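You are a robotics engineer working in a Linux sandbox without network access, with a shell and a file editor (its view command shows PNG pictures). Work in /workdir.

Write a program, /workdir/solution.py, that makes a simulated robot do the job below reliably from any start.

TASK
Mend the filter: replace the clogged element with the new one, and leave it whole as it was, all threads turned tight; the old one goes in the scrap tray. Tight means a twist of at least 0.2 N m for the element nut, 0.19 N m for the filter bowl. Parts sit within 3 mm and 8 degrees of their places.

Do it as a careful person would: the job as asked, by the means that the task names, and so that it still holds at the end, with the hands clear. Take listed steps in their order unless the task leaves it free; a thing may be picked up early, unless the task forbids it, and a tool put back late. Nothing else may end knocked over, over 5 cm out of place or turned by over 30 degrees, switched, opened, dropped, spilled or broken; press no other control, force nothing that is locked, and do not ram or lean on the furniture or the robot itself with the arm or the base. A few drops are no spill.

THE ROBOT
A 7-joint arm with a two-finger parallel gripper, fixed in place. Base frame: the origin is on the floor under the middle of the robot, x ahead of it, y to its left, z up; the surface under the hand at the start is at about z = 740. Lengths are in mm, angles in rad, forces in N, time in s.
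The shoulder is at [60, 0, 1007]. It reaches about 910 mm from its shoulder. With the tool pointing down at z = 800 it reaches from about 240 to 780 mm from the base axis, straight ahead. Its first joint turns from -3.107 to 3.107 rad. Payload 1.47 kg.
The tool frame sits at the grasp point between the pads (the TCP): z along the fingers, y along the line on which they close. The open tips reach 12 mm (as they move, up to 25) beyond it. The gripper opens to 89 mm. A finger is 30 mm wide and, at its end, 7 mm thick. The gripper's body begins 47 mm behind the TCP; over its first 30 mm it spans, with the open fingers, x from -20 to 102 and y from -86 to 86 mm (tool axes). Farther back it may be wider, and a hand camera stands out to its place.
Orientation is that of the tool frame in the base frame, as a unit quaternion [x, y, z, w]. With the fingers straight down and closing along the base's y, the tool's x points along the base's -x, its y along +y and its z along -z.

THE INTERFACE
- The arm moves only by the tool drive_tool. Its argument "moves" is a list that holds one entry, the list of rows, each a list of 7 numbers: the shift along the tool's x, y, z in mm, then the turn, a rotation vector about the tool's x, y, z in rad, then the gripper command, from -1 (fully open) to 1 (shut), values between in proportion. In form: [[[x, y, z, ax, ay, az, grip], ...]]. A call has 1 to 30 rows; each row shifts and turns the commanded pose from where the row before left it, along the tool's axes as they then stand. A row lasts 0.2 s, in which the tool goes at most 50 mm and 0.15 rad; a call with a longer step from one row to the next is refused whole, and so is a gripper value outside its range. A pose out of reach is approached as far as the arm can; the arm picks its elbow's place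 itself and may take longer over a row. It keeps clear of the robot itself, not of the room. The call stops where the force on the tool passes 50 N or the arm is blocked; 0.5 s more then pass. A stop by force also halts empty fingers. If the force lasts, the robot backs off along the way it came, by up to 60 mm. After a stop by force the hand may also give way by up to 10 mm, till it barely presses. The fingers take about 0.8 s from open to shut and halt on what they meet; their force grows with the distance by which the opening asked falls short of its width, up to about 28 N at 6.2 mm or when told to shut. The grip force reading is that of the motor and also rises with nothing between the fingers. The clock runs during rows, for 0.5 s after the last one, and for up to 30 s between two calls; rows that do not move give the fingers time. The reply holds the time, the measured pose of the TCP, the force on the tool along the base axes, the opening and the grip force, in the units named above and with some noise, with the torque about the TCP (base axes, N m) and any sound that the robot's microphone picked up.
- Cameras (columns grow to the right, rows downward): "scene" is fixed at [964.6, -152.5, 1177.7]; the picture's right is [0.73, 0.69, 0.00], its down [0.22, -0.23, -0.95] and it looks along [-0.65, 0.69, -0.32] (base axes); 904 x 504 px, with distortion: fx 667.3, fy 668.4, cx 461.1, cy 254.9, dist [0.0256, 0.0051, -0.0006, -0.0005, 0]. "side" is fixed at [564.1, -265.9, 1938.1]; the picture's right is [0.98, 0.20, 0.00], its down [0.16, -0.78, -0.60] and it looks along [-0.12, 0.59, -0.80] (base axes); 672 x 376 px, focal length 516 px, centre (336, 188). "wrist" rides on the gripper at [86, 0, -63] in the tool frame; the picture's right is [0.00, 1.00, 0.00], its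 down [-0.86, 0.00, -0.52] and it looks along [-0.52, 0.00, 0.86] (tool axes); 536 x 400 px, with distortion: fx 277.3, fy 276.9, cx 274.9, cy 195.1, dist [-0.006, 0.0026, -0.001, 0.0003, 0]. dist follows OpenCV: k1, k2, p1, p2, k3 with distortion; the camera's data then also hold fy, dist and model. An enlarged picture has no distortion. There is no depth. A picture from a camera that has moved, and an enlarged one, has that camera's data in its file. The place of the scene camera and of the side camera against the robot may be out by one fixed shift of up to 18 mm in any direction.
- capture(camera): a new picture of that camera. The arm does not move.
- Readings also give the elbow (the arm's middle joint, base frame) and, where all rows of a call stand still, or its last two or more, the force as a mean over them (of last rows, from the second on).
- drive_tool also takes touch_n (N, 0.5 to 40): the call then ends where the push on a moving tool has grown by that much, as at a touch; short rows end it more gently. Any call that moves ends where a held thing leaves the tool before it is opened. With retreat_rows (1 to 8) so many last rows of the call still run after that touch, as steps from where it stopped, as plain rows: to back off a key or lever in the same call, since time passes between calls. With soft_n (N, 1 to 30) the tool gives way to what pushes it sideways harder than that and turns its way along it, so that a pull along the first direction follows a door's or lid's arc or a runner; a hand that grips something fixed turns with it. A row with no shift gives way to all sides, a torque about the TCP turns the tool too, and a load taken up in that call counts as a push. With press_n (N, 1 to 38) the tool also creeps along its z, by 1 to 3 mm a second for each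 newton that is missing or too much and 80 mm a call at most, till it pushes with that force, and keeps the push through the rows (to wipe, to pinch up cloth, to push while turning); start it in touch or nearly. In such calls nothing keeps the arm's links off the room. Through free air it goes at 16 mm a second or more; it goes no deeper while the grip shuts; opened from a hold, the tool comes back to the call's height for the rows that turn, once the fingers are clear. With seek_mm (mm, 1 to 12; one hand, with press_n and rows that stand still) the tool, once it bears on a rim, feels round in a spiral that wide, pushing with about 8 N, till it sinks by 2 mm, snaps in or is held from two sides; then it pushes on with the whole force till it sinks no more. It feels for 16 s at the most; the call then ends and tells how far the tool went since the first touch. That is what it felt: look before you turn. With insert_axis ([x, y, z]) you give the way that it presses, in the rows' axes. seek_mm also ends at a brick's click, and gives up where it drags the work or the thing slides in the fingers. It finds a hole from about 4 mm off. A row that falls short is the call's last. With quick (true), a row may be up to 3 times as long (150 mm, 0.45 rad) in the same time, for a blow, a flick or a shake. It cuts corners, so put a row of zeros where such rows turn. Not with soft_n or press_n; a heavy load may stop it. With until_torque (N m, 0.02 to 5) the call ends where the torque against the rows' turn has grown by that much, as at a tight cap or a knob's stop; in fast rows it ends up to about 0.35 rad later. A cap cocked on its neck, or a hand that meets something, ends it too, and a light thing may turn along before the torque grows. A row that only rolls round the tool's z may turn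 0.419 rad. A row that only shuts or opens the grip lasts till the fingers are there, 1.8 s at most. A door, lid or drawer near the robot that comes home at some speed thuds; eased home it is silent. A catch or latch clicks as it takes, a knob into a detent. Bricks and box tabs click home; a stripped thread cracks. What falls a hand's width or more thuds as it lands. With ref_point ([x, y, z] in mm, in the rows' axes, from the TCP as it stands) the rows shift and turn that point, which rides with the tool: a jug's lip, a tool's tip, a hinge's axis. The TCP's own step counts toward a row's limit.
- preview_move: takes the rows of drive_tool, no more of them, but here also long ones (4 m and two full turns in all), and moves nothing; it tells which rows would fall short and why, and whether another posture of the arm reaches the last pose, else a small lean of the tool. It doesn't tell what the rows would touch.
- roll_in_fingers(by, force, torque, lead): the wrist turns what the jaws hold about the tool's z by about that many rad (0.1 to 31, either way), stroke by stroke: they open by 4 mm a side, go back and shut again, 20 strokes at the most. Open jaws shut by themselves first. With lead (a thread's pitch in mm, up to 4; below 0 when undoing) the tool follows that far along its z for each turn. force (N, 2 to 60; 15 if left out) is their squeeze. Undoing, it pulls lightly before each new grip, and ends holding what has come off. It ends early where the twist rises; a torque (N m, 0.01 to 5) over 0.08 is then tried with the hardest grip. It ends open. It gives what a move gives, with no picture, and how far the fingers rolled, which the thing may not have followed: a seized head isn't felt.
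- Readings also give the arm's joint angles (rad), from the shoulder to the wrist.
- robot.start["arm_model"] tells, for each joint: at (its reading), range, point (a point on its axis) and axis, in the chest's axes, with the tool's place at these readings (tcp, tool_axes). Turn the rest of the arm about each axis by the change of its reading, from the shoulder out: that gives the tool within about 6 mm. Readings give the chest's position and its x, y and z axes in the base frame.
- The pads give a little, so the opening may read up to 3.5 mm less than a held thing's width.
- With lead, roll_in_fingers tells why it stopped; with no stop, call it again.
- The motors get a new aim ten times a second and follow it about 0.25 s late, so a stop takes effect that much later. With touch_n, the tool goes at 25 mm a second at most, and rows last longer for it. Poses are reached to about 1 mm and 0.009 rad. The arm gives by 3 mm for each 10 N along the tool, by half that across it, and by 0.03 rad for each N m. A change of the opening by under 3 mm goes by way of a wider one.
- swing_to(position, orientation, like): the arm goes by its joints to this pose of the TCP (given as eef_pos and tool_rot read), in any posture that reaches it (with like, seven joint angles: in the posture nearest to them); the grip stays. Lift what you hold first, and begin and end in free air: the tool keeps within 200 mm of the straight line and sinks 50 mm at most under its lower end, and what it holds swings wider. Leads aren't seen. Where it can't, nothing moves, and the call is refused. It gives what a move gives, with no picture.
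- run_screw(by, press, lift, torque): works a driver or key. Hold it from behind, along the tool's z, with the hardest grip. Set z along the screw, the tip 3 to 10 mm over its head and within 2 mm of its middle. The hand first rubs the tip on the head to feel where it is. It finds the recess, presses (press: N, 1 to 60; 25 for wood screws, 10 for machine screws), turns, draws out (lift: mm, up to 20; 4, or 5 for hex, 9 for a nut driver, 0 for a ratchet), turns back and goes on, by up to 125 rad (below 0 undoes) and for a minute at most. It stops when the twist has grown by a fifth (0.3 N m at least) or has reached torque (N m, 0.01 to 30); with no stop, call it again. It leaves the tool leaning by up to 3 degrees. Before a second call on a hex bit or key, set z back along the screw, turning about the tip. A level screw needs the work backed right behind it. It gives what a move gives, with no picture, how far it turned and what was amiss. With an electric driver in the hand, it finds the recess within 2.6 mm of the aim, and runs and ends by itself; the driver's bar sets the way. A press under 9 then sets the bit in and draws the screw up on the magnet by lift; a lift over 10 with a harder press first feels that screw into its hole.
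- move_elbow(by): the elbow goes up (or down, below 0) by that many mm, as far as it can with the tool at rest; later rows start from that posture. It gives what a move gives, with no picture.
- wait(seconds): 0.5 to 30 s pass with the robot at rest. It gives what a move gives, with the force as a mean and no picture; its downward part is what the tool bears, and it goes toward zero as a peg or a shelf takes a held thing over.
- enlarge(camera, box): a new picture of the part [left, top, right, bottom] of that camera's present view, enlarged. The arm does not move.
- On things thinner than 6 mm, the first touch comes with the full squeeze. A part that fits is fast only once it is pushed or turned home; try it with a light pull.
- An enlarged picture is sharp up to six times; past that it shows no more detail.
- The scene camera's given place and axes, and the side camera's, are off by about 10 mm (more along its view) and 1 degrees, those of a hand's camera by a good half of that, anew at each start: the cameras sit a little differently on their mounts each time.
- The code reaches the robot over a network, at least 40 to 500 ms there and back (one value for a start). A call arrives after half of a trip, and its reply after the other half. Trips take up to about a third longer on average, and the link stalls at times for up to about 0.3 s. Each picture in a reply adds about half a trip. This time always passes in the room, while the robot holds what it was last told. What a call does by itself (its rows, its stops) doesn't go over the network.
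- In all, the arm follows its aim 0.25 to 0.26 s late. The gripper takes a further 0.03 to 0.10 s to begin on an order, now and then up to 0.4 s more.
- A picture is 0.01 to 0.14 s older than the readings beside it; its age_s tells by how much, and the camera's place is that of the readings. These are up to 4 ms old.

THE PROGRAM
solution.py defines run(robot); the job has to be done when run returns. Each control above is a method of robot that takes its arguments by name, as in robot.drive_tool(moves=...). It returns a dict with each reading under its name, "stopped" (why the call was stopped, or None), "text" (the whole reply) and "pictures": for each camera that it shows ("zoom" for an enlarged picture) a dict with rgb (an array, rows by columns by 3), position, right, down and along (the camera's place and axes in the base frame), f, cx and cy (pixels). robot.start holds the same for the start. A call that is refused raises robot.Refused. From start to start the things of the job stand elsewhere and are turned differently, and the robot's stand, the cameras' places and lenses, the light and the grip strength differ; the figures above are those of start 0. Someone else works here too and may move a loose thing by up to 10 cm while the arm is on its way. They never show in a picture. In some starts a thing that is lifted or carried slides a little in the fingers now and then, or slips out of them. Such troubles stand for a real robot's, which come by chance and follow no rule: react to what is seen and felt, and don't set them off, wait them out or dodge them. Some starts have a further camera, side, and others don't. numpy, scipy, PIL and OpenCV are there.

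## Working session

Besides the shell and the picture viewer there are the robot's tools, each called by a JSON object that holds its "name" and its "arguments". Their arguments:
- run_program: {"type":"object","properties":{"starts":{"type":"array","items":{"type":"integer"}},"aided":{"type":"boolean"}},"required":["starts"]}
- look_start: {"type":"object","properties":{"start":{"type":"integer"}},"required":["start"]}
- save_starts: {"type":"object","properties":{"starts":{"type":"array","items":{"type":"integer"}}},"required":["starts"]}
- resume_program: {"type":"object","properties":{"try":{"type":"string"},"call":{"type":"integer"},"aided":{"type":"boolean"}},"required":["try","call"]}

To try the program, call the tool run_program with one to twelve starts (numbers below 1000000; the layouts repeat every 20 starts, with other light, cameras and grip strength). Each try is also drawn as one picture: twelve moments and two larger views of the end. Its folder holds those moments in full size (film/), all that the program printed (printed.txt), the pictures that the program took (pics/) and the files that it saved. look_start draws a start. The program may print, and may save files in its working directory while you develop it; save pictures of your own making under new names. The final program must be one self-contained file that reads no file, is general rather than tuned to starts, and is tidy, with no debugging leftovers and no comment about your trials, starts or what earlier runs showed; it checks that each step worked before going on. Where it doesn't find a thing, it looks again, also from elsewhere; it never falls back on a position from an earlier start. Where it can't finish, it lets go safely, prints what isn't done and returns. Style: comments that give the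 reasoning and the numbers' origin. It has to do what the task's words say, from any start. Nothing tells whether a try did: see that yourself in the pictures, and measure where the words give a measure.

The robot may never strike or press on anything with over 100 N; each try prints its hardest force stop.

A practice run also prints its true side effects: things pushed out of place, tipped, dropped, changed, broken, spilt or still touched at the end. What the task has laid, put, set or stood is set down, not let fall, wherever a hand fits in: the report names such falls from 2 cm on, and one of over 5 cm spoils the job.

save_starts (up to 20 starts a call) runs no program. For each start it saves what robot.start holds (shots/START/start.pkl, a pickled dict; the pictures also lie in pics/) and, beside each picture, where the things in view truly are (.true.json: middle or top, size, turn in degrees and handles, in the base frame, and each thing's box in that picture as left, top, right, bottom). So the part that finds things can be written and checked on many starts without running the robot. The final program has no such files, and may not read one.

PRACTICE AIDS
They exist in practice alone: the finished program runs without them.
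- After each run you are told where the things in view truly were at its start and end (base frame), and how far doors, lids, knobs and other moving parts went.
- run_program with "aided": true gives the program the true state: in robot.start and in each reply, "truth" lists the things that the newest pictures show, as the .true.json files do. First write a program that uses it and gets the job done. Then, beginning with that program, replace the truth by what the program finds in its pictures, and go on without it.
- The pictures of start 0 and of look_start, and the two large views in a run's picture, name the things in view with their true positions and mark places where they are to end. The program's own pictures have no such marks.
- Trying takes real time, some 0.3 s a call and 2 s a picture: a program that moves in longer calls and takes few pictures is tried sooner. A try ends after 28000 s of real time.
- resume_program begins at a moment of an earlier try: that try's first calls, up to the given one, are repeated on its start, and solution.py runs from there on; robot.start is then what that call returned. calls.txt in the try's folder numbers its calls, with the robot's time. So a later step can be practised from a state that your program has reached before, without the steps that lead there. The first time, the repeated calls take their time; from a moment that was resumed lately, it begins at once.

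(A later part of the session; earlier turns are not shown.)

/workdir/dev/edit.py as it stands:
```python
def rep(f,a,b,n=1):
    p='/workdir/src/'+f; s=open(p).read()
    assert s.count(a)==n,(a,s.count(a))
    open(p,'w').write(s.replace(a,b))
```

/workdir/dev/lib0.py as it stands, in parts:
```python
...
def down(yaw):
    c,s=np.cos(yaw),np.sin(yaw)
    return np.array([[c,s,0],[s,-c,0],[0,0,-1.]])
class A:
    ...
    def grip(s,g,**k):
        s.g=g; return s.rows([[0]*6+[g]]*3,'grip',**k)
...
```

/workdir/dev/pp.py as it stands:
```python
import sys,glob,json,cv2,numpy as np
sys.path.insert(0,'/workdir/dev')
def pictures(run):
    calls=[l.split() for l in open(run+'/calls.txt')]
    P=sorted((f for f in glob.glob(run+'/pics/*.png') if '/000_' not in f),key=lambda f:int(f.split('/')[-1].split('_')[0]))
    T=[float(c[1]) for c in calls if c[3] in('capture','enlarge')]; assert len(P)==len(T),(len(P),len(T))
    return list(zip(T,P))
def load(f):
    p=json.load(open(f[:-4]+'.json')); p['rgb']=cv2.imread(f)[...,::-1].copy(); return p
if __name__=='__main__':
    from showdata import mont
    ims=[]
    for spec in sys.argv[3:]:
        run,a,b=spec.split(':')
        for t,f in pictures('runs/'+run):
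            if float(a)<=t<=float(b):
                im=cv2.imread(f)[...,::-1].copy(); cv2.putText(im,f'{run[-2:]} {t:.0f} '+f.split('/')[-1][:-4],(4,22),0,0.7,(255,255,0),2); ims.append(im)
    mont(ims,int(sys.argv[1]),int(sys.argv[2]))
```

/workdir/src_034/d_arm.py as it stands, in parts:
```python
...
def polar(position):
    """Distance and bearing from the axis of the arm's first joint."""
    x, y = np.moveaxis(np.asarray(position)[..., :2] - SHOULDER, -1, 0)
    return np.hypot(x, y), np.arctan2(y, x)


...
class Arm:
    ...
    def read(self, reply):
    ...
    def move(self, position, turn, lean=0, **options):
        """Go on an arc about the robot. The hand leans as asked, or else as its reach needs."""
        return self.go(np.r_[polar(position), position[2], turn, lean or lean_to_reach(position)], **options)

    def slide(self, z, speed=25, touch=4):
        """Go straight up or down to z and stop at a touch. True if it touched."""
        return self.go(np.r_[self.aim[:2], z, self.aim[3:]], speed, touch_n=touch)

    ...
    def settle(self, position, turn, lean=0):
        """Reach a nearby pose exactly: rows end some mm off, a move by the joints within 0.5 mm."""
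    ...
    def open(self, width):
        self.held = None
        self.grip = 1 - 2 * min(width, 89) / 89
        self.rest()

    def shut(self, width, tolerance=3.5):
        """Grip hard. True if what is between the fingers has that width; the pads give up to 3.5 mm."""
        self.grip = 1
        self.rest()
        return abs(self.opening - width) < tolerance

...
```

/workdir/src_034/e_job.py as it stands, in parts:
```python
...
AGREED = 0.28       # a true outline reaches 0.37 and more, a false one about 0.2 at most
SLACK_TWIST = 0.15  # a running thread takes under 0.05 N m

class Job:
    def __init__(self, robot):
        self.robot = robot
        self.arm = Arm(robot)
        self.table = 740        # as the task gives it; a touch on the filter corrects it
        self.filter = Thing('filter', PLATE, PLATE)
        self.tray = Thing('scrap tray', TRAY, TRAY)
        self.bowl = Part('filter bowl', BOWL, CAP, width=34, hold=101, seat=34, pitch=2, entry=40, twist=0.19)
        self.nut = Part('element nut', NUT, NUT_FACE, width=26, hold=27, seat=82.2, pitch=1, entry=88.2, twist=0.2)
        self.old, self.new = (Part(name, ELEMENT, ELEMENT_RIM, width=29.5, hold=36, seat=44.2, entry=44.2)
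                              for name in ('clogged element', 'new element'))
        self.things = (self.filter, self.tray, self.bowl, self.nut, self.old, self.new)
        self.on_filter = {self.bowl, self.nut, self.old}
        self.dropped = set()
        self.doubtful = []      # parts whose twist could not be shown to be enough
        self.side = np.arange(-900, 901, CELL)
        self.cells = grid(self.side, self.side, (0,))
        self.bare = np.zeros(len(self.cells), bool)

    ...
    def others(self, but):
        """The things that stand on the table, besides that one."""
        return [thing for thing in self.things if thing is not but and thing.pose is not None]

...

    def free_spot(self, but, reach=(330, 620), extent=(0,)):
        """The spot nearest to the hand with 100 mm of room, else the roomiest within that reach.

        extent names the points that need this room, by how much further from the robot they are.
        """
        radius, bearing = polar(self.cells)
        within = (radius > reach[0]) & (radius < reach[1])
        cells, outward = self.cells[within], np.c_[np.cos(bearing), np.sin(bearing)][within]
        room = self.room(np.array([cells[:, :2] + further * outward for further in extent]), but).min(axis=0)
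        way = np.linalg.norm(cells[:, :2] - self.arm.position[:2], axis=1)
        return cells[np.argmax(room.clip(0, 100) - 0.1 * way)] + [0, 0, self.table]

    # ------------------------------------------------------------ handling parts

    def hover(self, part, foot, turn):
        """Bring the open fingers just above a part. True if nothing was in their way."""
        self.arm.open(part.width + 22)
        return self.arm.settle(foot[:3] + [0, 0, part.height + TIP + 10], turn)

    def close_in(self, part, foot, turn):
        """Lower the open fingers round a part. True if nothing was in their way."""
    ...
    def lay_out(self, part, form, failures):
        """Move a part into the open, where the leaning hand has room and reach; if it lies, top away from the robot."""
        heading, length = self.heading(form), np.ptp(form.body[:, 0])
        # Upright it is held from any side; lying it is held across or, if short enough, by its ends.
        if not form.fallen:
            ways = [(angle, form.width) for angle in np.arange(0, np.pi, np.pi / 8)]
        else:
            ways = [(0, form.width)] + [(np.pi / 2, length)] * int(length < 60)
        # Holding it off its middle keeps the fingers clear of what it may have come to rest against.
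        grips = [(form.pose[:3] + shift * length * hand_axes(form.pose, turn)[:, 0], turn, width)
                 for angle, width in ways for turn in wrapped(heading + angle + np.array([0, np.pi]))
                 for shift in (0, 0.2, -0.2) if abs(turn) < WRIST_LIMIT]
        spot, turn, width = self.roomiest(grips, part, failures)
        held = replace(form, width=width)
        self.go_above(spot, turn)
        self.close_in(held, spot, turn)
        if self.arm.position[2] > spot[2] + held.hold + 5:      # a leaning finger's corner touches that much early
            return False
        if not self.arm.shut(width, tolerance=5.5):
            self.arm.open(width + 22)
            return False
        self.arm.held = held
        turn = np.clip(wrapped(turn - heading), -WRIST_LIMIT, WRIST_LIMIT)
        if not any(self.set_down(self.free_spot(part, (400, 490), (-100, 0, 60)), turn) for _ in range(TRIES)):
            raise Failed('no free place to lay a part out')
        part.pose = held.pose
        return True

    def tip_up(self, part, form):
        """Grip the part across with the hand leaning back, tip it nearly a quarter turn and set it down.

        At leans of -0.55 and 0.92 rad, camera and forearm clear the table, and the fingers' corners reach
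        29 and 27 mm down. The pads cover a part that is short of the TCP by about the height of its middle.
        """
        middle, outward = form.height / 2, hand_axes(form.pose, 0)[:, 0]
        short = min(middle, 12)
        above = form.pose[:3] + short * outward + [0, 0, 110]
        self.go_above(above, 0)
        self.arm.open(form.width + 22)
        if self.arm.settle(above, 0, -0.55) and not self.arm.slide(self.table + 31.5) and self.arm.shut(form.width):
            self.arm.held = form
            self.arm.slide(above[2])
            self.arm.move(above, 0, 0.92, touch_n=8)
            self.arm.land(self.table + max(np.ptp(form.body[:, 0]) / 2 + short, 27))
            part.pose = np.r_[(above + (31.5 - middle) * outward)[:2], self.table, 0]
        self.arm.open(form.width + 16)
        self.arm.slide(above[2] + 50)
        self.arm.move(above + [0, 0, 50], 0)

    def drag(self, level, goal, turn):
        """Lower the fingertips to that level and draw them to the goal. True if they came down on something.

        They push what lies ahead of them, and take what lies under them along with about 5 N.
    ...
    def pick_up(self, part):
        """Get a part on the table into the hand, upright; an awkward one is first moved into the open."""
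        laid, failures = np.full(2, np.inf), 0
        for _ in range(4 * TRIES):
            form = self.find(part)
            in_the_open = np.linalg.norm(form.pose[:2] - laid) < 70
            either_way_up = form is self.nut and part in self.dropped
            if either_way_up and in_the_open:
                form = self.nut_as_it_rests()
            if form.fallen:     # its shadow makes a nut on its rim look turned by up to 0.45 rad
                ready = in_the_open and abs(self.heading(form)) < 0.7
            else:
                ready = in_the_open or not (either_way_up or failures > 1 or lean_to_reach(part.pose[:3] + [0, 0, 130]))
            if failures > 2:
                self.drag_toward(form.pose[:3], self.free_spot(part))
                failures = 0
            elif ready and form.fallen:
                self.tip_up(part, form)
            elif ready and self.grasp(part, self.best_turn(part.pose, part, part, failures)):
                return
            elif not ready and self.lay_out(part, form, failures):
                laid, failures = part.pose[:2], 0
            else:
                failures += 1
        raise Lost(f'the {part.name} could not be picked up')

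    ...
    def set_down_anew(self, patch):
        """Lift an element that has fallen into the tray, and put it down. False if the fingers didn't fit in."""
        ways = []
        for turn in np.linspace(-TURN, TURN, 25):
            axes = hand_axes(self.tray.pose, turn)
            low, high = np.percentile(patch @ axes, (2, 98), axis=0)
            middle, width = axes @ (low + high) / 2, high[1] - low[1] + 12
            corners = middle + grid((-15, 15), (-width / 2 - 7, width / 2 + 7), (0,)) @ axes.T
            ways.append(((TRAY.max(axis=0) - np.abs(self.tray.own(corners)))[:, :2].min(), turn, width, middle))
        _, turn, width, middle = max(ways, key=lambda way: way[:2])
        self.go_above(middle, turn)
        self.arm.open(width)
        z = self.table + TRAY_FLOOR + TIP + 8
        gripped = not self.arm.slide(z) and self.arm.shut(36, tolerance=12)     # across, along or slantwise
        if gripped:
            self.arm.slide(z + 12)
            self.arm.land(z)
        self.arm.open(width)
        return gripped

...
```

{"name": "run_program", "arguments": {"starts": [300,301,302,303,304,305,306,307,308,309,310,311], "aided": true}}

```text
start 300: the program ran to its end; ended at 983 s after 424 calls; force stops 0; side effects: none; picture: runs/035_start300/film.png
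truly, at the start (base frame, mm): filter head middle [307.0, 389.0, 787.0], turned -11.0 degrees; new element middle [578.0, 382.0, 759.0], turned 43.0 degrees; element nut middle [307.0, 389.0, 829.0], turned -11.0 degrees; filter bowl middle [307.0, 389.0, 819.0], turned -11.0 degrees; clogged element middle [307.0, 389.0, 803.0], turned -11.0 degrees; scrap tray top [240.0, 648.0, 744.0], turned -45.0 degrees
truly, at the end (base frame, mm): filter head middle [307.0, 390.0, 787.0], turned -11.0 degrees; new element middle [307.0, 390.0, 803.0], turned 64.0 degrees; element nut middle [307.0, 390.0, 829.0], turned 77.0 degrees; filter bowl middle [307.0, 390.0, 819.0], turned -179.0 degrees; clogged element middle [241.0, 649.0, 763.0], turned -63.0 degrees; scrap tray top [240.0, 648.0, 744.0], turned -45.0 degrees; scrap tray middle [240.0, 648.0, 755.0], turned -45.0 degrees
the filter is mended

start 301: the program ran to its end; ended at 1459 s after 619 calls; force stops 0; side effects: none; picture: runs/035_start301/film.png
truly, at the start (base frame, mm): filter head middle [396.0, 366.0, 787.0], turned -92.0 degrees; new element middle [634.0, 355.0, 759.0], turned 16.0 degrees; element nut middle [396.0, 366.0, 829.0], turned -92.0 degrees; filter bowl middle [396.0, 366.0, 819.0], turned -92.0 degrees; clogged element middle [396.0, 366.0, 803.0], turned -92.0 degrees; scrap tray top [240.0, 648.0, 744.0], turned -45.0 degrees
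truly, at the end (base frame, mm): filter head middle [396.0, 366.0, 787.0], turned -92.0 degrees; new element middle [395.0, 366.0, 803.0], turned 31.0 degrees; element nut middle [396.0, 366.0, 829.0], turned -85.0 degrees; filter bowl middle [396.0, 366.0, 819.0], turned -169.0 degrees; clogged element middle [236.0, 650.0, 763.0], turned -70.0 degrees; scrap tray top [240.0, 648.0, 744.0], turned -45.0 degrees; scrap tray middle [240.0, 648.0, 755.0], turned -45.0 degrees; filter leaflet middle [593.0, 717.0, 873.0], turned -60.0 degrees
the filter bowl slipped out of the fingers
the filter bowl slipped out of the fingers
the filter bowl slipped out of the fingers
the filter bowl slipped out of the fingers
the filter bowl slipped out of the fingers
the element nut slipped out of the fingers
the filter is mended

start 302: the program ran to its end; ended at 1174 s after 489 calls; force stops 0; side effects: none; picture: runs/035_start302/film.png
truly, at the start (base frame, mm): filter head middle [363.0, 590.0, 787.0], turned 3.0 degrees; new element middle [480.0, 498.0, 759.0], turned -20.0 degrees; element nut middle [363.0, 590.0, 829.0], turned 3.0 degrees; filter bowl middle [363.0, 590.0, 819.0], turned 3.0 degrees; clogged element middle [363.0, 590.0, 803.0], turned 3.0 degrees; scrap tray top [169.0, 719.0, 744.0], turned -45.0 degrees; scrap tray middle [169.0, 719.0, 755.0], turned -45.0 degrees
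truly, at the end (base frame, mm): filter head middle [363.0, 590.0, 787.0], turned 3.0 degrees; new element middle [362.0, 589.0, 803.0], turned -148.0 degrees; element nut middle [363.0, 590.0, 829.0], turned 72.0 degrees; filter bowl middle [363.0, 590.0, 819.0], turned 153.0 degrees; clogged element middle [169.0, 719.0, 763.0], turned -115.0 degrees; scrap tray top [169.0, 719.0, 744.0], turned -45.0 degrees; scrap tray middle [169.0, 719.0, 755.0], turned -45.0 degrees; filter leaflet middle [572.0, 810.0, 873.0], turned -47.0 degrees
the element nut slipped out of the fingers
the element nut slipped out of the fingers
the filter is mended

start 303: the program ran to its end; ended at 1485 s after 602 calls; force stops 0; side effects: none; picture: runs/035_start303/film.png
truly, at the start (base frame, mm): filter head middle [466.0, 45.0, 787.0], turned -71.0 degrees; new element middle [519.0, -120.0, 759.0], turned -152.0 degrees; element nut middle [466.0, 45.0, 829.0], turned -71.0 degrees; filter bowl middle [466.0, 45.0, 819.0], turned -71.0 degrees; clogged element middle [466.0, 45.0, 803.0], turned -71.0 degrees; scrap tray top [578.0, 239.0, 744.0], turned -90.0 degrees; filter leaflet middle [732.0, -181.0, 873.0], turned -82.0 degrees
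truly, at the end (base frame, mm): filter head middle [465.0, 44.0, 787.0], turned -71.0 degrees; new element middle [465.0, 44.0, 803.0], turned 50.0 degrees; element nut middle [465.0, 44.0, 829.0], turned 138.0 degrees; filter bowl middle [465.0, 44.0, 819.0], turned 150.0 degrees; clogged element middle [577.0, 235.0, 763.0], turned 89.0 degrees; scrap tray top [578.0, 239.0, 744.0], turned -90.0 degrees; scrap tray middle [578.0, 239.0, 755.0], turned -90.0 degrees; filter leaflet middle [732.0, -181.0, 873.0], turned -82.0 degrees
the element nut slipped out of the fingers
the new element slipped out of the fingers
the new element slipped out of the fingers
the filter is mended

start 304: the program ran to its end; ended at 1802 s after 710 calls; force stops 1, the hardest at 50 N; side effects: none; picture: runs/035_start304/film.png
truly, at the start (base frame, mm): filter head middle [418.0, -68.0, 787.0], turned -83.0 degrees; new element middle [623.0, -270.0, 759.0], turned -105.0 degrees; element nut middle [418.0, -68.0, 829.0], turned -83.0 degrees; filter bowl middle [418.0, -68.0, 819.0], turned -83.0 degrees; clogged element middle [418.0, -68.0, 803.0], turned -83.0 degrees; scrap tray top [578.0, 239.0, 744.0], turned -90.0 degrees
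truly, at the end (base frame, mm): filter head middle [418.0, -68.0, 787.0], turned -83.0 degrees; new element middle [418.0, -68.0, 803.0], turned 177.0 degrees; element nut middle [418.0, -68.0, 829.0], turned -40.0 degrees; filter bowl middle [418.0, -68.0, 819.0], turned 135.0 degrees; clogged element middle [577.0, 235.0, 763.0], turned -117.0 degrees; scrap tray top [578.0, 239.0, 744.0], turned -90.0 degrees; scrap tray middle [578.0, 239.0, 755.0], turned -90.0 degrees; filter leaflet middle [817.0, -144.0, 873.0], turned -103.0 degrees
the element nut slipped out of the fingers
the element nut slipped out of the fingers
the element nut slipped out of the fingers
the element nut slipped out of the fingers
the filter is mended

start 305: the program ran to its end; ended at 1623 s after 640 calls; force stops 0; side effects: none; picture: runs/035_start305/film.png
truly, at the start (base frame, mm): filter head middle [366.0, 501.0, 787.0], turned -34.0 degrees; new element middle [463.0, 359.0, 759.0], turned -176.0 degrees; element nut middle [366.0, 501.0, 829.0], turned -34.0 degrees; filter bowl middle [366.0, 501.0, 819.0], turned -34.0 degrees; clogged element middle [366.0, 501.0, 803.0], turned -34.0 degrees; scrap tray top [275.0, 684.0, 744.0], turned -45.0 degrees; scrap tray middle [275.0, 684.0, 755.0], turned -45.0 degrees
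truly, at the end (base frame, mm): filter head middle [365.0, 501.0, 787.0], turned -34.0 degrees; new element middle [366.0, 501.0, 803.0], turned 34.0 degrees; element nut middle [365.0, 501.0, 829.0], turned -161.0 degrees; filter bowl middle [365.0, 501.0, 819.0], turned 173.0 degrees; clogged element middle [278.0, 687.0, 763.0], turned -15.0 degrees; scrap tray top [275.0, 684.0, 744.0], turned -45.0 degrees; scrap tray middle [275.0, 684.0, 755.0], turned -45.0 degrees; filter leaflet middle [617.0, 694.0, 873.0], turned -41.0 degrees
the element nut slipped out of the fingers
the element nut slipped out of the fingers
the element nut slipped out of the fingers
the element nut slipped out of the fingers
the filter is mended

start 306: the program ran to its end; ended at 1388 s after 579 calls; force stops 0; side effects: none; picture: runs/035_start306/film.png
truly, at the start (base frame, mm): filter head middle [567.0, -2.0, 787.0], turned -90.0 degrees; new element middle [375.0, 191.0, 759.0], turned 46.0 degrees; element nut middle [567.0, -2.0, 829.0], turned -90.0 degrees; filter bowl middle [567.0, -2.0, 819.0], turned -90.0 degrees; clogged element middle [567.0, -2.0, 803.0], turned -90.0 degrees; scrap tray top [528.0, 339.0, 744.0], turned -90.0 degrees
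truly, at the end (base frame, mm): filter head middle [565.0, -2.0, 787.0], turned -89.0 degrees; new element middle [566.0, -2.0, 803.0], turned -15.0 degrees; element nut middle [565.0, -2.0, 829.0], turned -94.0 degrees; filter bowl middle [565.0, -2.0, 819.0], turned -86.0 degrees; clogged element middle [523.0, 337.0, 763.0], turned -52.0 degrees; scrap tray top [528.0, 339.0, 744.0], turned -90.0 degrees; filter leaflet middle [769.0, -17.0, 873.0], turned -96.0 degrees; scrap tray middle [528.0, 339.0, 755.0], turned -90.0 degrees
the filter bowl slipped out of the fingers
the clogged element slipped out of the fingers
the clogged element slipped out of the fingers
the new element slipped out of the fingers
the filter is mended

start 307: the program ran to its end; ended at 1373 s after 633 calls; force stops 0; side effects: none; picture: runs/035_start307/film.png
truly, at the start (base frame, mm): filter head middle [330.0, 429.0, 787.0], turned -36.0 degrees; new element middle [533.0, 486.0, 759.0], turned 97.0 degrees; element nut middle [330.0, 429.0, 829.0], turned -36.0 degrees; filter bowl middle [330.0, 429.0, 819.0], turned -36.0 degrees; clogged element middle [330.0, 429.0, 803.0], turned -36.0 degrees; scrap tray top [275.0, 684.0, 744.0], turned -45.0 degrees
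truly, at the end (base frame, mm): filter head middle [331.0, 430.0, 787.0], turned -36.0 degrees; new element middle [330.0, 431.0, 803.0], turned -2.0 degrees; element nut middle [331.0, 430.0, 829.0], turned -168.0 degrees; filter bowl middle [331.0, 430.0, 819.0], turned 179.0 degrees; clogged element middle [277.0, 687.0, 763.0], turned -16.0 degrees; scrap tray top [275.0, 684.0, 744.0], turned -45.0 degrees; scrap tray middle [275.0, 684.0, 755.0], turned -45.0 degrees; filter leaflet middle [645.0, 688.0, 873.0], turned -59.0 degrees
the element nut slipped out of the fingers
the element nut slipped out of the fingers
the new element slipped out of the fingers
the new element slipped out of the fingers
the filter is mended

start 308: the program ran to its end; ended at 1004 s after 421 calls; force stops 0; side effects: none; picture: runs/035_start308/film.png
truly, at the start (base frame, mm): filter head middle [602.0, -203.0, 787.0], turned -86.0 degrees; new element middle [520.0, -54.0, 759.0], turned 162.0 degrees; element nut middle [602.0, -203.0, 829.0], turned -86.0 degrees; filter bowl middle [602.0, -203.0, 819.0], turned -86.0 degrees; clogged element middle [602.0, -203.0, 803.0], turned -86.0 degrees; scrap tray top [528.0, 339.0, 744.0], turned -90.0 degrees
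truly, at the end (base frame, mm): filter head middle [601.0, -204.0, 787.0], turned -86.0 degrees; new element middle [601.0, -203.0, 803.0], turned 149.0 degrees; element nut middle [601.0, -204.0, 829.0], turned 154.0 degrees; filter bowl middle [601.0, -204.0, 819.0], turned 81.0 degrees; clogged element middle [522.0, 338.0, 763.0], turned -90.0 degrees; scrap tray top [528.0, 339.0, 744.0], turned -90.0 degrees; filter leaflet middle [833.0, 120.0, 873.0], turned -88.0 degrees
the clogged element slipped out of the fingers
the filter is mended

start 309: the program ran to its end; ended at 1243 s after 478 calls; force stops 0; side effects: gf old was dropped, not set down; picture: runs/035_start309/film.png
truly, at the start (base frame, mm): filter head middle [421.0, 322.0, 787.0], turned -1.0 degrees; new element middle [517.0, 206.0, 759.0], turned -79.0 degrees; element nut middle [421.0, 322.0, 829.0], turned -1.0 degrees; filter bowl middle [421.0, 322.0, 819.0], turned -1.0 degrees; clogged element middle [421.0, 322.0, 803.0], turned -1.0 degrees; scrap tray top [240.0, 648.0, 744.0], turned -45.0 degrees; scrap tray middle [240.0, 648.0, 755.0], turned -45.0 degrees
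truly, at the end (base frame, mm): filter head middle [421.0, 322.0, 787.0], turned -1.0 degrees; new element middle [421.0, 321.0, 803.0], turned 134.0 degrees; element nut middle [421.0, 322.0, 829.0], turned 170.0 degrees; filter bowl middle [421.0, 322.0, 819.0], turned 129.0 degrees; clogged element middle [238.0, 635.0, 763.0], turned 28.0 degrees; scrap tray top [240.0, 648.0, 744.0], turned -45.0 degrees; filter leaflet middle [688.0, 467.0, 873.0], turned -27.0 degrees; scrap tray middle [240.0, 648.0, 755.0], turned -45.0 degrees
the filter bowl slipped out of the fingers
the clogged element slipped out of the fingers
the filter is mended

start 310: the program ran to its end; ended at 3656 s after 1528 calls; force stops 0; side effects: none; picture: runs/035_start310/film.png
truly, at the start (base frame, mm): filter head middle [490.0, 518.0, 787.0], turned 0.0 degrees; new element middle [643.0, 334.0, 759.0], turned -60.0 degrees; element nut middle [490.0, 518.0, 829.0], turned 0.0 degrees; filter bowl middle [490.0, 518.0, 819.0], turned 0.0 degrees; clogged element middle [490.0, 518.0, 803.0], turned 0.0 degrees; scrap tray top [346.0, 684.0, 744.0], turned -45.0 degrees
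truly, at the end (base frame, mm): filter head middle [490.0, 518.0, 787.0], turned 0.0 degrees; new element middle [403.0, 349.0, 755.0], turned 139.0 degrees; element nut middle [304.0, 511.0, 747.0], turned 19.0 degrees; filter bowl middle [490.0, 374.0, 785.0], turned -112.0 degrees; clogged element middle [347.0, 691.0, 763.0], turned -123.0 degrees; scrap tray top [346.0, 684.0, 744.0], turned -45.0 degrees; scrap tray middle [346.0, 684.0, 755.0], turned -45.0 degrees
the new element slipped out of the fingers
the new element slipped out of the fingers
the new element slipped out of the fingers
the new element slipped out of the fingers
stopped: the new element could not be picked up. Not done: fit the new element; tighten the element nut; tighten the filter bowl

start 311: the program ran to its end; ended at 1696 s after 666 calls; force stops 0; side effects: none; picture: runs/035_start311/film.png
truly, at the start (base frame, mm): filter head middle [525.0, 388.0, 787.0], turned -24.0 degrees; new element middle [597.0, 250.0, 759.0], turned 154.0 degrees; element nut middle [525.0, 388.0, 829.0], turned -24.0 degrees; filter bowl middle [525.0, 388.0, 819.0], turned -24.0 degrees; clogged element middle [525.0, 388.0, 803.0], turned -24.0 degrees; scrap tray top [311.0, 578.0, 744.0], turned -45.0 degrees; scrap tray middle [311.0, 578.0, 755.0], turned -45.0 degrees
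truly, at the end (base frame, mm): filter head middle [525.0, 388.0, 787.0], turned -24.0 degrees; new element middle [525.0, 389.0, 803.0], turned 13.0 degrees; element nut middle [525.0, 388.0, 829.0], turned 146.0 degrees; filter bowl middle [525.0, 388.0, 819.0], turned -176.0 degrees; clogged element middle [312.0, 577.0, 763.0], turned 157.0 degrees; scrap tray top [311.0, 578.0, 744.0], turned -45.0 degrees; filter leaflet middle [760.0, 493.0, 873.0], turned -59.0 degrees; scrap tray middle [311.0, 578.0, 755.0], turned -45.0 degrees
the element nut slipped out of the fingers
the element nut slipped out of the fingers
the element nut slipped out of the fingers
the element nut slipped out of the fingers
the filter is mended
```

```bash
cd /workdir; grep -n "!!" runs/035_start304/log.txt | cut -c1-250 | head; n=$(grep -n "50 N\|passes\|passed" runs/035_start304/log.txt | head -1 | cut -d: -f1); sed -n "$((n-14)),$((n+8))p" runs/035_start304/log.txt | cut -c1-230; echo ------; n=$(grep -n "SLIPPED" runs/035_start309/log.txt | tail -1 | cut -d: -f1); sed -n "$((n-4)),$((n+36))p" runs/035_start309/log.txt | cut -c1-260
```

```text
157: 554.3      !! drive_tool None ['heard: thud']
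191: 724.4          !! drive_tool stopped in row 2: the force on the tool passed its limit at 50 N (the readings are from after the stop); the commanded pose is now the measured one []
227: 829.5          !! drive_tool None ['heard: thud']
479:1491.8        !! drive_tool stopped in row 3: it sank and bears again, or is held from two sides; the commanded pose is now the measured one ['the tool went since the first touch: [-1.9, 1.2, -5.9]']
507:1639.3        !! drive_tool stopped in row 6: the torque grew by the amount asked; the commanded pose is now the measured one []
550:1779.7        !! drive_tool stopped in row 30: the torque grew by the amount asked; the commanded pose is now the measured one []
 617.9        matches(view, element nut) -> [[element nut/L,[ 725.2  -458.    739.7     0.26]],[element nut,[ 730.  -465.2  739.7    0. ]]] 
 629.8        matches(view, element nut) -> [] 
 629.8        matches(view, element nut) -> [[element nut/L,[ 494.8  -102.8   739.7     1.57]],[element nut/L,[ 648.4  -244.4   739.7     1.05]],[element nut,[ 653.2 -242.   739.7    0. ]],[element nut,[ 497.2 -100.4  739.7    0. 
 668.5        matches(view, element nut) -> [[element nut/L,[ 588.4  -201.2   739.7     0.26]],[element nut/L,[ 540.4  -237.2   739.7     0.79]],[element nut/L,[ 490.  -112.4  739.7    0. ]],[element nut,[ 490.  -114.8  739.7    0
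 681.2        matches(view, element nut) -> [[element nut/L,[ 614.8  -335.6   739.7     0.52]],[element nut/L,[ 629.2  -285.2   739.7     2.09]],[element nut,[ 617.2 -345.2  739.7    0. ]],[element nut,[ 631.6 -287.6  739.7    0. 
 689.2        matches(view, element nut) -> [[element nut/L,[ 610.   -352.4   739.7     0.26]],[element nut/L,[ 554.8  -374.    739.7     0.52]],[element nut,[ 636.4 -282.8  739.7    0. ]],[element nut,[ 554.8 -381.2  739.7    0. 
 700.4        matches(view, element nut) -> [[element nut/L,[ 583.6  -215.6   739.7     1.05]],[element nut/L,[ 530.8  -249.2   739.7     0.79]],[element nut,[ 535.6 -256.4  739.7    0. ]],[element nut,[ 586.  -220.4  739.7    0. 
 700.4        agreement 0.34 #23
 700.4        stands_out(view, element nut, element nut/L, [ 489.3  -115.15  739.7    -0.05]) -> True 
 700.4      find -> element nut/L pose [ 489.3  -115.15  739.7    -0.05] err [-0.7   1.85] true z 754.0 tilt 145
 700.4      lay_out(element nut, element nut/L, 0)
 700.4        roomiest([[[ 489.3  -115.15  739.7 ],0.21,26.60],[[ 492.3  -115.31  739.7 ],0.21,26.60],[[ 486.31 -115.    739.7 ],0.21,26.60],[[ 489.3  -115.15  739.7 ],1.78,15.00]], element nut, 0) -> [[ 492.3  -115.31  739.7 ],0.
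 720.8        settle([ 492.3  -115.31  801.3 ], 0.21) -> True p [ 492.  -115.7  801.7] aimz 801.3 M -0.01 turn 0.21 tilt [-0.05 -2.  ] op 49.0 F [0.6, 0.2, -0.2]
 722.7        slide(780.70) -> False p [ 492.  -115.6  780.5] aimz 780.7 M -0.02 turn 0.21 tilt [ 0. -0.] op 49.0 F [0.3, 0.2, 0.0]
 724.4          !! drive_tool stopped in row 2: the force on the tool passed its limit at 50 N (the readings are from after the stop); the commanded pose is now the measured one []
 724.4        shut(26.60) -> False p [ 494.1 -115.9  787.7] aimz 780.7 M 0.02 turn 0.21 tilt [2.05 1.95] op 0.0 F [-0.9, 0.09, 2.09]
 726.6      lay_out -> False 
 726.6      find(element nut)
 733.3        agreement 0.63 #24
 733.3      find -> element nut pose [ 487.16 -111.06  739.7     0.12] err [-1.84  1.94] true z 747.0 tilt 180
 733.3      lay_out(element nut, element nut, 1)
 733.3        roomiest([[[ 487.16 -111.06  739.7 ],0.38,26],[[ 492.44 -110.41  739.7 ],0.38,26],[[ 481.88 -111.71  739.7 ],0.38,26],[[ 487.16 -111.06  739.7 ],-2.76,26]], element nut, 1) -> [[ 491.36 -114.33  739.7 ],-0.41,26] 
 748.5        settle([ 491.36 -114.33  789.7 ], -0.41) -> True p [ 490.8 -114.2  789.6] aimz 789.7 M 0.02 turn -0.41 tilt [3.19 3.13] op 48.0 F [-0.1, 0.1, 1.0]
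------
 737.5    take_off -> True 
 737.5    find(scrap tray)
 744.9      !! drive_tool None ['heard: thud']
 744.9      SLIP at [234.0, 649.4, 899.1]
 746.6      SLIPPED [234.  649.4 899.1]
 746.6      AFTER SLIP {'filter head': ([421.0, 322.0, 787.0], 0), 'new element': ([517.0, 206.0, 759.0], 0), 'element nut': ([369.0, 474.0, 747.0], 0), 'filter bowl': ([406.0, 170.0, 785.0], 0), 'clogged element': ([234.0, 639.0, 763.0], 0), 'scrap tray': ([2
 746.6    find raised Slipped()
 746.6      find(scrap tray)
 749.9        matches(view, scrap tray) -> [[scrap tray,[235.   649.   739.9    2.36]]] 
 749.9      find -> scrap tray pose [235.   649.   739.9    2.36] err [-5.  1.] true z 755.0 tilt 0
 754.2    patch_in_tray() -> arr (192, array([231.63, 630.69, 758.9 ]))
 754.2    set_down_anew(arr)
 767.0      slide(776.90) -> False p [232.2 629.4 778.4] aimz 776.9 M -0.02 turn -0.60 tilt [-2.57  1.19] op 42.5 F [-0.1, 1.2, -0.2]
 768.8      shut(36) -> True p [232.2 629.4 778.7] aimz 776.9 M 0.01 turn -0.60 tilt [-2.57  1.19] op 29.4 F [0.05, 0.09, 0.1]
 770.4      slide(788.90) -> False p [232.9 629.8 790.3] aimz 788.9 M -0.03 turn -0.60 tilt [-2.57  1.19] op 29.4 F [-0.5, 0.5, 0.3]
 774.9      slide(761.90) -> True p [232.4 630.6 778.7] aimz 778.7 M 0.02 turn -0.60 tilt [-2.57  1.19] op 29.4 F [-0.13, -0.05, 0.14]
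 776.4    set_down_anew -> True 
 776.4      find(scrap tray)
 784.8        matches(view, scrap tray) -> [[scrap tray,[235.   649.   739.9    2.36]]] 
 784.8      find -> scrap tray pose [235.   649.   739.9    2.36] err [-5.  1.] true z 755.0 tilt 0
 789.6    patch_in_tray() -> arr (188, array([235.54, 626.15, 758.9 ]))
 789.6  attempt(fit_on, new element)
 789.6    pick_up(new element)
 789.6      find(new element)
 796.1        agreement 0.65 #25
 796.1      find -> new element pose [516.88 205.65 739.9    0.07] err [-0.12 -0.35] true z 759.0 tilt 0
 796.1      roomiest([[[516.88 205.65 739.9    0.07],-2.40,29.50],[[516.88 205.65 739.9    0.07],-2.20,29.50],[[516.88 205.65 739.9    0.07],-2.00,29.50],[[516.88 205.65 739.9    0.07],-1.80,29.50]], new element, 0) -> [[516.88 205.65 739.9    0.07],-1.00,29.5
 796.1      grasp(new element, -1.00)
 811.6        settle([516.88 205.65 812.9 ], -1.00) -> True p [517.  205.7 812.8] aimz 812.9 M 0.02 turn -1.00 tilt [-3.83  1.14] op 51.1 F [0.0, -0.1, -0.7]
 811.6          agreement 0.61 #26
 811.6        still_there(new element) -> True 
 815.0        slide(775.90) -> False p [517.2 205.8 776. ] aimz 775.9 M 0.0 turn -1.00 tilt [-3.83  1.14] op 51.1 F [0.2, -0.7, 0.5]
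 816.7        shut(29.50) -> True p [517.2 205.8 776.1] aimz 775.9 M -0.03 turn -1.00 tilt [-3.83  1.14] op 28.6 F [-0.07, 0.0, 0.08]
 816.7      grasp -> True 
 816.7    find(filter)
 823.5      agreement 0.92 #27
 823.5    find -> filter pose [421.27 321.3  739.9   -0.01] err [ 0.27 -0.7 ] true z 787.0 tilt 0
 823.5    lower_onto_filter(new element)
 828.7      settle([421.27 321.3  877.9 ], 2.40) -> True p [421.4 321.1 877.7] aimz 877.9 M 0.01 turn 2.40 tilt [ 4.   -0.03] op 28.6 F [0.3, 0.4, 0.1]
 835.1      slide(815.10) -> True p [421.3 321.3 847.3] aimz 847.3 M 0.01 turn 2.40 tilt [4.02 1.96] op 28.6 F [-0.58, 0.5, -0.19]
 854.2        !! drive_tool None ['the tool went since the first touch: [-1.1, 0.6, -0.5]']
```

```bash
cd /workdir; n=$(grep -n "SLIPPED" runs/035_start310/log.txt | head -1 | cut -d: -f1); tail -n +$n runs/035_start310/log.txt | grep "SLIP\|find ->\|lay_out\|tip_up\|drag_tow\|grasp\|shut" | sed 's/AFTER SLIP.*new element/AFTER SLIP new element/' | cut -c1-170 | head -90
```

```text
 700.5      SLIPPED [541.8 445.5 901.1]
 700.5      AFTER SLIP new element': ([338.0, 297.0, 755.0], 90), 'element nut': ([304.0, 511.0, 747.0], 0), 'filter bowl': ([489.0, 371.0, 785.0], 0), 'clogged element':
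 704.0      find -> filter pose [489.27 518.34 739.9    0.01] err [-0.73  0.34] true z 787.0 tilt 0
 767.0      find -> new element/L pose [337.   296.94 739.9    2.41] err [-1.   -0.06] true z 755.0 tilt 90
 767.0      lay_out(new element, new element/L, 0)
 792.2        shut(38.00) -> True p [341.9 302.4 780.8] aimz 780.9 M 0.0 turn 0.02 tilt [ 0.82 -1.83] op 38.0 F [-0.21, -0.05, -0.2]
 810.1      lay_out -> True 
 816.1      find -> new element/L pose [387.14 359.37 739.9    0.82] err [-0.86 -0.63] true z 755.0 tilt 90
 816.1      tip_up(new element, new element/L)
 853.9      find -> new element/L pose [387.07 359.15 739.9    0.82] err [-0.93 -0.85] true z 755.0 tilt 90
 853.9      tip_up(new element, new element/L)
 891.9      find -> new element/L pose [386.86 359.3  739.9    0.83] err [-1.14 -0.7 ] true z 755.0 tilt 90
 891.9      tip_up(new element, new element/L)
 930.8      find -> new element/L pose [386.86 359.36 739.9    0.82] err [-1.14 -0.64] true z 755.0 tilt 90
 930.8      tip_up(new element, new element/L)
 968.8      find -> new element/L pose [386.93 359.33 739.9    0.82] err [-1.07 -0.67] true z 755.0 tilt 90
 968.8      tip_up(new element, new element/L)
1007.2      find -> new element/L pose [387.06 359.2  739.9    0.82] err [-0.94 -0.8 ] true z 755.0 tilt 90
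1007.2      tip_up(new element, new element/L)
1046.5      find -> new element/L pose [386.89 359.22 739.9    0.82] err [-1.11 -0.78] true z 755.0 tilt 90
1046.5      tip_up(new element, new element/L)
1084.2      find -> new element/L pose [387.06 359.2  739.9    0.83] err [-0.94 -0.8 ] true z 755.0 tilt 90
1084.2      tip_up(new element, new element/L)
1122.2      find -> new element/L pose [387.14 359.04 739.9    0.82] err [-0.86 -0.96] true z 755.0 tilt 90
1122.2      tip_up(new element, new element/L)
1159.9      find -> new element/L pose [386.94 359.39 739.9    0.82] err [-1.06 -0.61] true z 755.0 tilt 90
1159.9      tip_up(new element, new element/L)
1198.2      find -> new element/L pose [387.05 359.03 739.9    0.82] err [-0.95 -0.97] true z 755.0 tilt 90
1198.2      tip_up(new element, new element/L)
1237.2      find -> new element/L pose [387.09 359.16 739.9    0.82] err [-0.91 -0.84] true z 755.0 tilt 90
1237.2      tip_up(new element, new element/L)
1276.2      find -> new element/L pose [387.14 359.12 739.9    0.83] err [-0.86 -0.88] true z 755.0 tilt 90
1276.2      tip_up(new element, new element/L)
1313.7      find -> new element/L pose [387.11 359.17 739.9    0.82] err [-0.89 -0.83] true z 755.0 tilt 90
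1313.7      tip_up(new element, new element/L)
1351.5      find -> new element/L pose [387.09 359.24 739.9    0.83] err [-0.91 -0.76] true z 755.0 tilt 90
1351.5      tip_up(new element, new element/L)
1390.5      find -> new element/L pose [386.95 359.27 739.9    0.82] err [-1.05 -0.73] true z 755.0 tilt 90
1390.5      tip_up(new element, new element/L)
1428.7      find -> new element/L pose [387.1  359.22 739.9    0.82] err [-0.9  -0.78] true z 755.0 tilt 90
1428.7      tip_up(new element, new element/L)
1467.7      find -> new element/L pose [386.93 359.13 739.9    0.82] err [-1.07 -0.87] true z 755.0 tilt 90
1467.7      tip_up(new element, new element/L)
1506.0      find -> new element/L pose [387.08 359.17 739.9    0.82] err [-0.92 -0.83] true z 755.0 tilt 90
1506.0      tip_up(new element, new element/L)
1540.2      find -> filter pose [489.39 518.22 739.9    0.01] err [-0.61  0.22] true z 787.0 tilt 0
1712.6      find -> filter pose [489.65 518.02 739.9    0.01] err [-0.35  0.02] true z 787.0 tilt 0
1771.5      find -> new element/L pose [386.94 359.22 739.9    0.82] err [-1.06 -0.78] true z 755.0 tilt 90
1771.5      lay_out(new element, new element/L, 0)
1792.0        shut(38.00) -> True p [380.5 363.9 780.3] aimz 780.9 M -0.01 turn 1.56 tilt [ 1.15 -2.58] op 38.2 F [-0.19, -0.01, 0.09]
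1807.6      lay_out -> True 
1813.6      find -> new element/L pose [395.05 353.73 739.9    0.82] err [-1.95 -0.27] true z 754.0 tilt 90
1813.6      tip_up(new element, new element/L)
1850.7      find -> new element/L pose [395.09 353.39 739.9    0.82] err [-1.91 -0.61] true z 754.0 tilt 90
1850.7      tip_up(new element, new element/L)
1888.2      find -> new element/L pose [394.97 353.34 739.9    0.82] err [-2.03 -0.66] true z 754.0 tilt 90
1888.2      tip_up(new element, new element/L)
1926.3      find -> new element/L pose [395.04 353.5  739.9    0.82] err [-1.96 -0.5 ] true z 754.0 tilt 90
1926.3      tip_up(new element, new element/L)
1964.7      find -> new element/L pose [395.06 353.34 739.9    0.82] err [-1.94 -0.66] true z 754.0 tilt 90
1964.7      tip_up(new element, new element/L)
2002.3      find -> new element/L pose [394.92 353.49 739.9    0.82] err [-2.08 -0.51] true z 754.0 tilt 90
2002.3      tip_up(new element, new element/L)
2039.9      find -> new element/L pose [395.06 353.79 739.9    0.82] err [-1.94 -0.21] true z 754.0 tilt 90
2039.9      tip_up(new element, new element/L)
2078.7      find -> new element/L pose [395.14 353.37 739.9    0.82] err [-1.86 -0.63] true z 754.0 tilt 90
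2078.7      tip_up(new element, new element/L)
2116.5      find -> new element/L pose [395.15 353.48 739.9    0.82] err [-1.85 -0.52] true z 754.0 tilt 90
2116.5      tip_up(new element, new element/L)
2153.8      find -> new element/L pose [394.96 353.58 739.9    0.82] err [-2.04 -0.42] true z 754.0 tilt 90
2153.8      tip_up(new element, new element/L)
2190.5      find -> new element/L pose [395.   353.61 739.9    0.82] err [-2.   -0.39] true z 754.0 tilt 90
2190.5      tip_up(new element, new element/L)
2226.9      find -> new element/L pose [394.9  353.52 739.9    0.82] err [-2.1  -0.48] true z 754.0 tilt 90
2226.9      tip_up(new element, new element/L)
2263.6      find -> new element/L pose [394.85 353.4  739.9    0.82] err [-2.15 -0.6 ] true z 754.0 tilt 90
2263.6      tip_up(new element, new element/L)
2301.5      find -> new element/L pose [395.3  353.57 739.9    0.82] err [-1.7  -0.43] true z 754.0 tilt 90
2301.5      tip_up(new element, new element/L)
2339.8      find -> new element/L pose [395.02 353.53 739.9    0.82] err [-1.98 -0.47] true z 754.0 tilt 90
2339.8      tip_up(new element, new element/L)
2377.7      find -> new element/L pose [395.13 353.6  739.9    0.82] err [-1.87 -0.4 ] true z 754.0 tilt 90
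2377.7      tip_up(new element, new element/L)
2416.1      find -> new element/L pose [394.98 353.28 739.9    0.82] err [-2.02 -0.72] true z 754.0 tilt 90
2416.1      tip_up(new element, new element/L)
2454.5      find -> new element/L pose [394.88 353.73 739.9    0.82] err [-2.12 -0.27] true z 754.0 tilt 90
2454.5      tip_up(new element, new element/L)
2492.3      find -> new element/L pose [395.07 353.56 739.9    0.82] err [-1.93 -0.44] true z 754.0 tilt 90
2492.3      tip_up(new element, new element/L)
2525.9      find -> filter pose [489.42 518.22 739.9    0.01] err [-0.58  0.22] true z 787.0 tilt 0
```

```bash
cd /workdir; awk '$1>=805 && $1<=856' runs/035_start310/log.txt | cut -c1-220; grep -n "free_spot" runs/035_start310/log.txt | cut -c1-140 | head; python dev/pp.py 3 600 035_start310:805:860
```

```text
 806.6          slide(765.90) -> True p [388.8 360.  780.8] aimz 780.8 M 0.03 turn 1.57 tilt [-3.32 -3.  ] op 38.0 F [-0.49, -0.05, 0.38]
 810.1          slide(809.90) -> False p [390.3 360.5 809.1] aimz 809.9 M 0.01 turn 1.57 tilt [-3.32 -3.  ] op 53.7 F [0.3, 0.1, 0.2]
 810.1        set_down -> True 
 810.1      lay_out -> True 
 810.1      find(new element)
 814.5        agreement 0.07 #30
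 816.1        matches(view, new element) -> [[new element/L,[389.75 359.25 739.9    0.79]],[new element,[384.75 364.25 739.9    0.  ]],[new element,[553.75 275.75 739.9    0.  ]],[new element/L,[558.75 278.25 739.9    0.
 816.1        agreement 0.03 #31
 816.1        stands_out(view, new element, new element/L, [387.14 359.37 739.9    0.82]) -> True 
 816.1      find -> new element/L pose [387.14 359.37 739.9    0.82] err [-0.86 -0.63] true z 755.0 tilt 90
 816.1      tip_up(new element, new element/L)
 832.2        settle([395.22 368.24 849.9 ], 0, -0.55) -> True p [395.3 367.9 849.7] aimz 849.9 M 0.03 turn 0.00 tilt [-350.65 -382.6 ] op 52.2 F [-0.1, -0.5, -0.1]
 837.5        slide(771.40) -> True p [395.  369.5 775.4] aimz 775.4 M -0.02 turn 0.00 tilt [-351.5  -380.92] op 52.2 F [-0.24, -0.47, 0.39]
 844.8        slide(899.90) -> False p [394.8 368.8 899.4] aimz 899.9 M 0.01 turn 0.00 tilt [-351.5  -380.92] op 45.9 F [-0.4, 0.4, -0.5]
 846.5      find(new element)
 852.3        agreement 0.14 #32
 853.9        matches(view, new element) -> [[new element/L,[387.25 359.25 739.9    0.79]],[new element,[384.75 364.25 739.9    0.  ]],[new element,[543.75 288.75 739.9    0.  ]],[new element/L,[548.75 291.25 739.9    0.
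 853.9        agreement 0.06 #33
 853.9        stands_out(view, new element, new element/L, [387.07 359.15 739.9    0.82]) -> True 
 853.9      find -> new element/L pose [387.07 359.15 739.9    0.82] err [-0.93 -0.85] true z 755.0 tilt 90
 853.9      tip_up(new element, new element/L)
82: 284.4    free_spot(filter bowl) -> [490.  370.  739.9] 
154: 558.8    free_spot(element nut) -> [305.  510.  739.9] 
246: 792.2        free_spot(new element, [400,490], [-100,0,60]) -> [390.  360.  739.9] 
520:1792.0        free_spot(new element, [400,490], [-100,0,60]) -> [390.  360.  739.9] 
794:2779.2        free_spot(new element, [400,490], [-100,0,60]) -> [390.  360.  739.9] 
824:2828.6        free_spot(new element, [400,490], [-100,0,60]) -> [390.  360.  739.9] 
853:2879.1        free_spot(new element, [400,490], [-100,0,60]) -> [390.  360.  739.9] 
882:2928.8        free_spot(new element, [400,490], [-100,0,60]) -> [390.  360.  739.9] 
```

View /workdir/runs/035_start310/film.png

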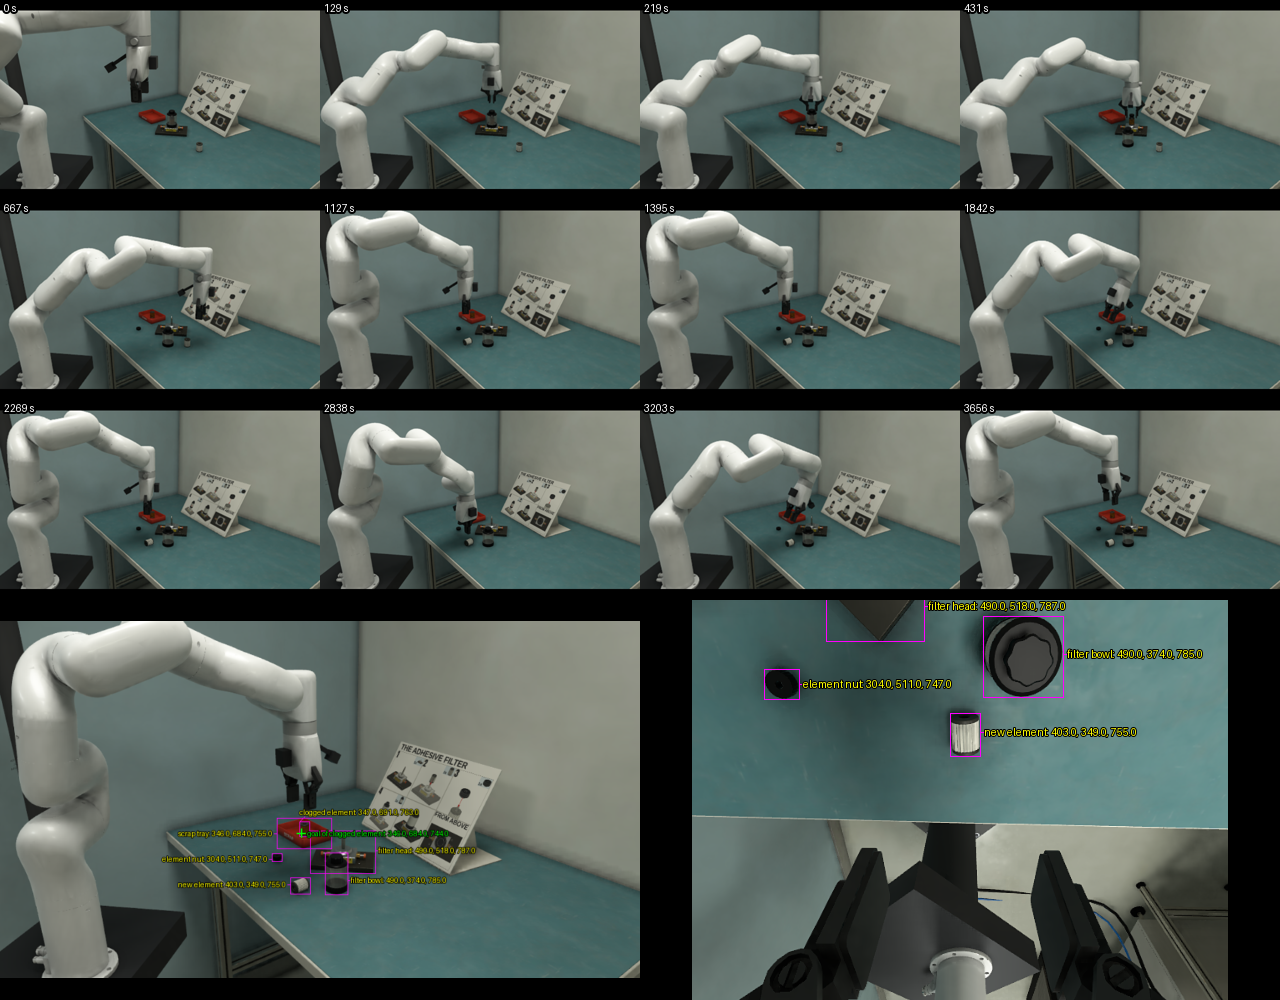

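```bash
cd /workdir; python - <<'E'
import sys; sys.path.insert(0,'dev')
from edit import rep
s=open('src/e_job.py').read()
a=s.index('    def free_spot(self'); b=s.index('    # ------------------------------------------------------------ handling parts')
new='''    def free_spot(self, but, to_tip=False):
        """The spot nearest to the hand with 100 mm of room, else the roomiest; to_tip asks for room to lean the hand."""
        radius, bearing = polar(self.cells)
        near, far = (400, 490) if to_tip else (330, 620)        # where the arm reaches with ease
        within = (radius > near) & (radius < far)
        cells, outward = self.cells[within, :2], np.c_[np.cos(bearing), np.sin(bearing)][within]
        room = self.room(cells, but)
        if to_tip:
            # The part, and the camera beyond it, need half that room; but the hand's wide body, which swings
            # 80 mm inward, needs all of it toward the other things.
            obstacles = [thing.pose for thing in self.others(but)] + self.cramped
            room = np.min([2 * room, 2 * self.room(cells + 90 * outward, but)]
                          + [np.linalg.norm(cells - back * outward - at[:2], axis=1) - self.bowl.radius
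                             for at in obstacles for back in (0, 80)], axis=0)
        way = np.linalg.norm(cells - self.arm.position[:2], axis=1)
        return np.r_[cells[np.argmax(room.clip(None, 100) - 0.1 * way)], self.table]

'''
open('src/e_job.py','w').write(s[:a]+new+s[b:])
rep('e_job.py','''        self.doubtful = [] ''','''        self.cramped = []       # places where the leaning hand met something
        self.doubtful = [] ''')
rep('e_job.py','self.free_spot(part, (400, 490), (-100, 0, 60))','self.free_spot(part, to_tip=True)')
rep('e_job.py','''tip it nearly a quarter turn and set it down.
''','''tip it nearly a quarter turn and set it down. False if no grip.
''')
rep('e_job.py','''"""Grip the part across with the hand leaning back, tip it nearly a quarter turn and set it down. False if no grip.
''','''"""Grip the part with the hand leaning back, tip it nearly a quarter turn and set it down. False if not gripped.
''')
rep('e_job.py','''        if self.arm.settle(above, 0, -0.55) and not self.arm.slide(self.table + 31.5) and self.arm.shut(form.width):
''','''        down = self.arm.settle(above, 0, -0.55) and not self.arm.slide(self.table + 31.5)
        gripped = down and self.arm.shut(form.width)
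        if gripped:
''')
rep('e_job.py','''        self.arm.move(above + [0, 0, 50], 0)
''','''        self.arm.move(above + [0, 0, 50], 0)
        if not down:
            self.cramped.append(form.pose)
        return gripped
''')
rep('e_job.py','''                self.tip_up(part, form)
''','''                if not self.tip_up(part, form):
                    laid = NOWHERE
''')
rep('e_job.py','laid, failures = np.full(2, np.inf), 0','laid, failures = NOWHERE, 0')
rep('e_job.py','''SLACK_TWIST = 0.15''','''NOWHERE = np.full(2, np.inf)
SLACK_TWIST = 0.15''')
rep('e_job.py','''            self.arm.slide(z + 12)
''','''            self.arm.held = replace(self.old, width=self.arm.opening)
            self.arm.slide(z + 60)      # clear of the tray
''')
E
grep -n "CELL = " -A5 src/e_job.py; awk 'length>120 {print FILENAME": "FNR": "length": "$0}' src/*.py; cat dev/harness.py | grep -n "tip_up"
```

```text
4:CELL = 5            # of the map of bare table
5-TRIES = 5
6-AGREED = 0.28       # a true outline reaches 0.37 and more, a false one about 0.2 at most
7-NOWHERE = np.full(2, np.inf)
8-SLACK_TWIST = 0.15  # a running thread takes under 0.05 N m
9-
src/e_job.py: 251: 121:         """The spot nearest to the hand with 100 mm of room, else the roomiest; to_tip asks for room to lean the hand."""
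38:for _n in _JOB_WRAP if '_JOB_WRAP' in globals() else 'survey find pick_up set_down take_off lower_onto_filter screw_home tighten attempt withdraw tip_up lay_out grasp draw_off wipe drag_toward clear_filter set_down_anew'.split():
```

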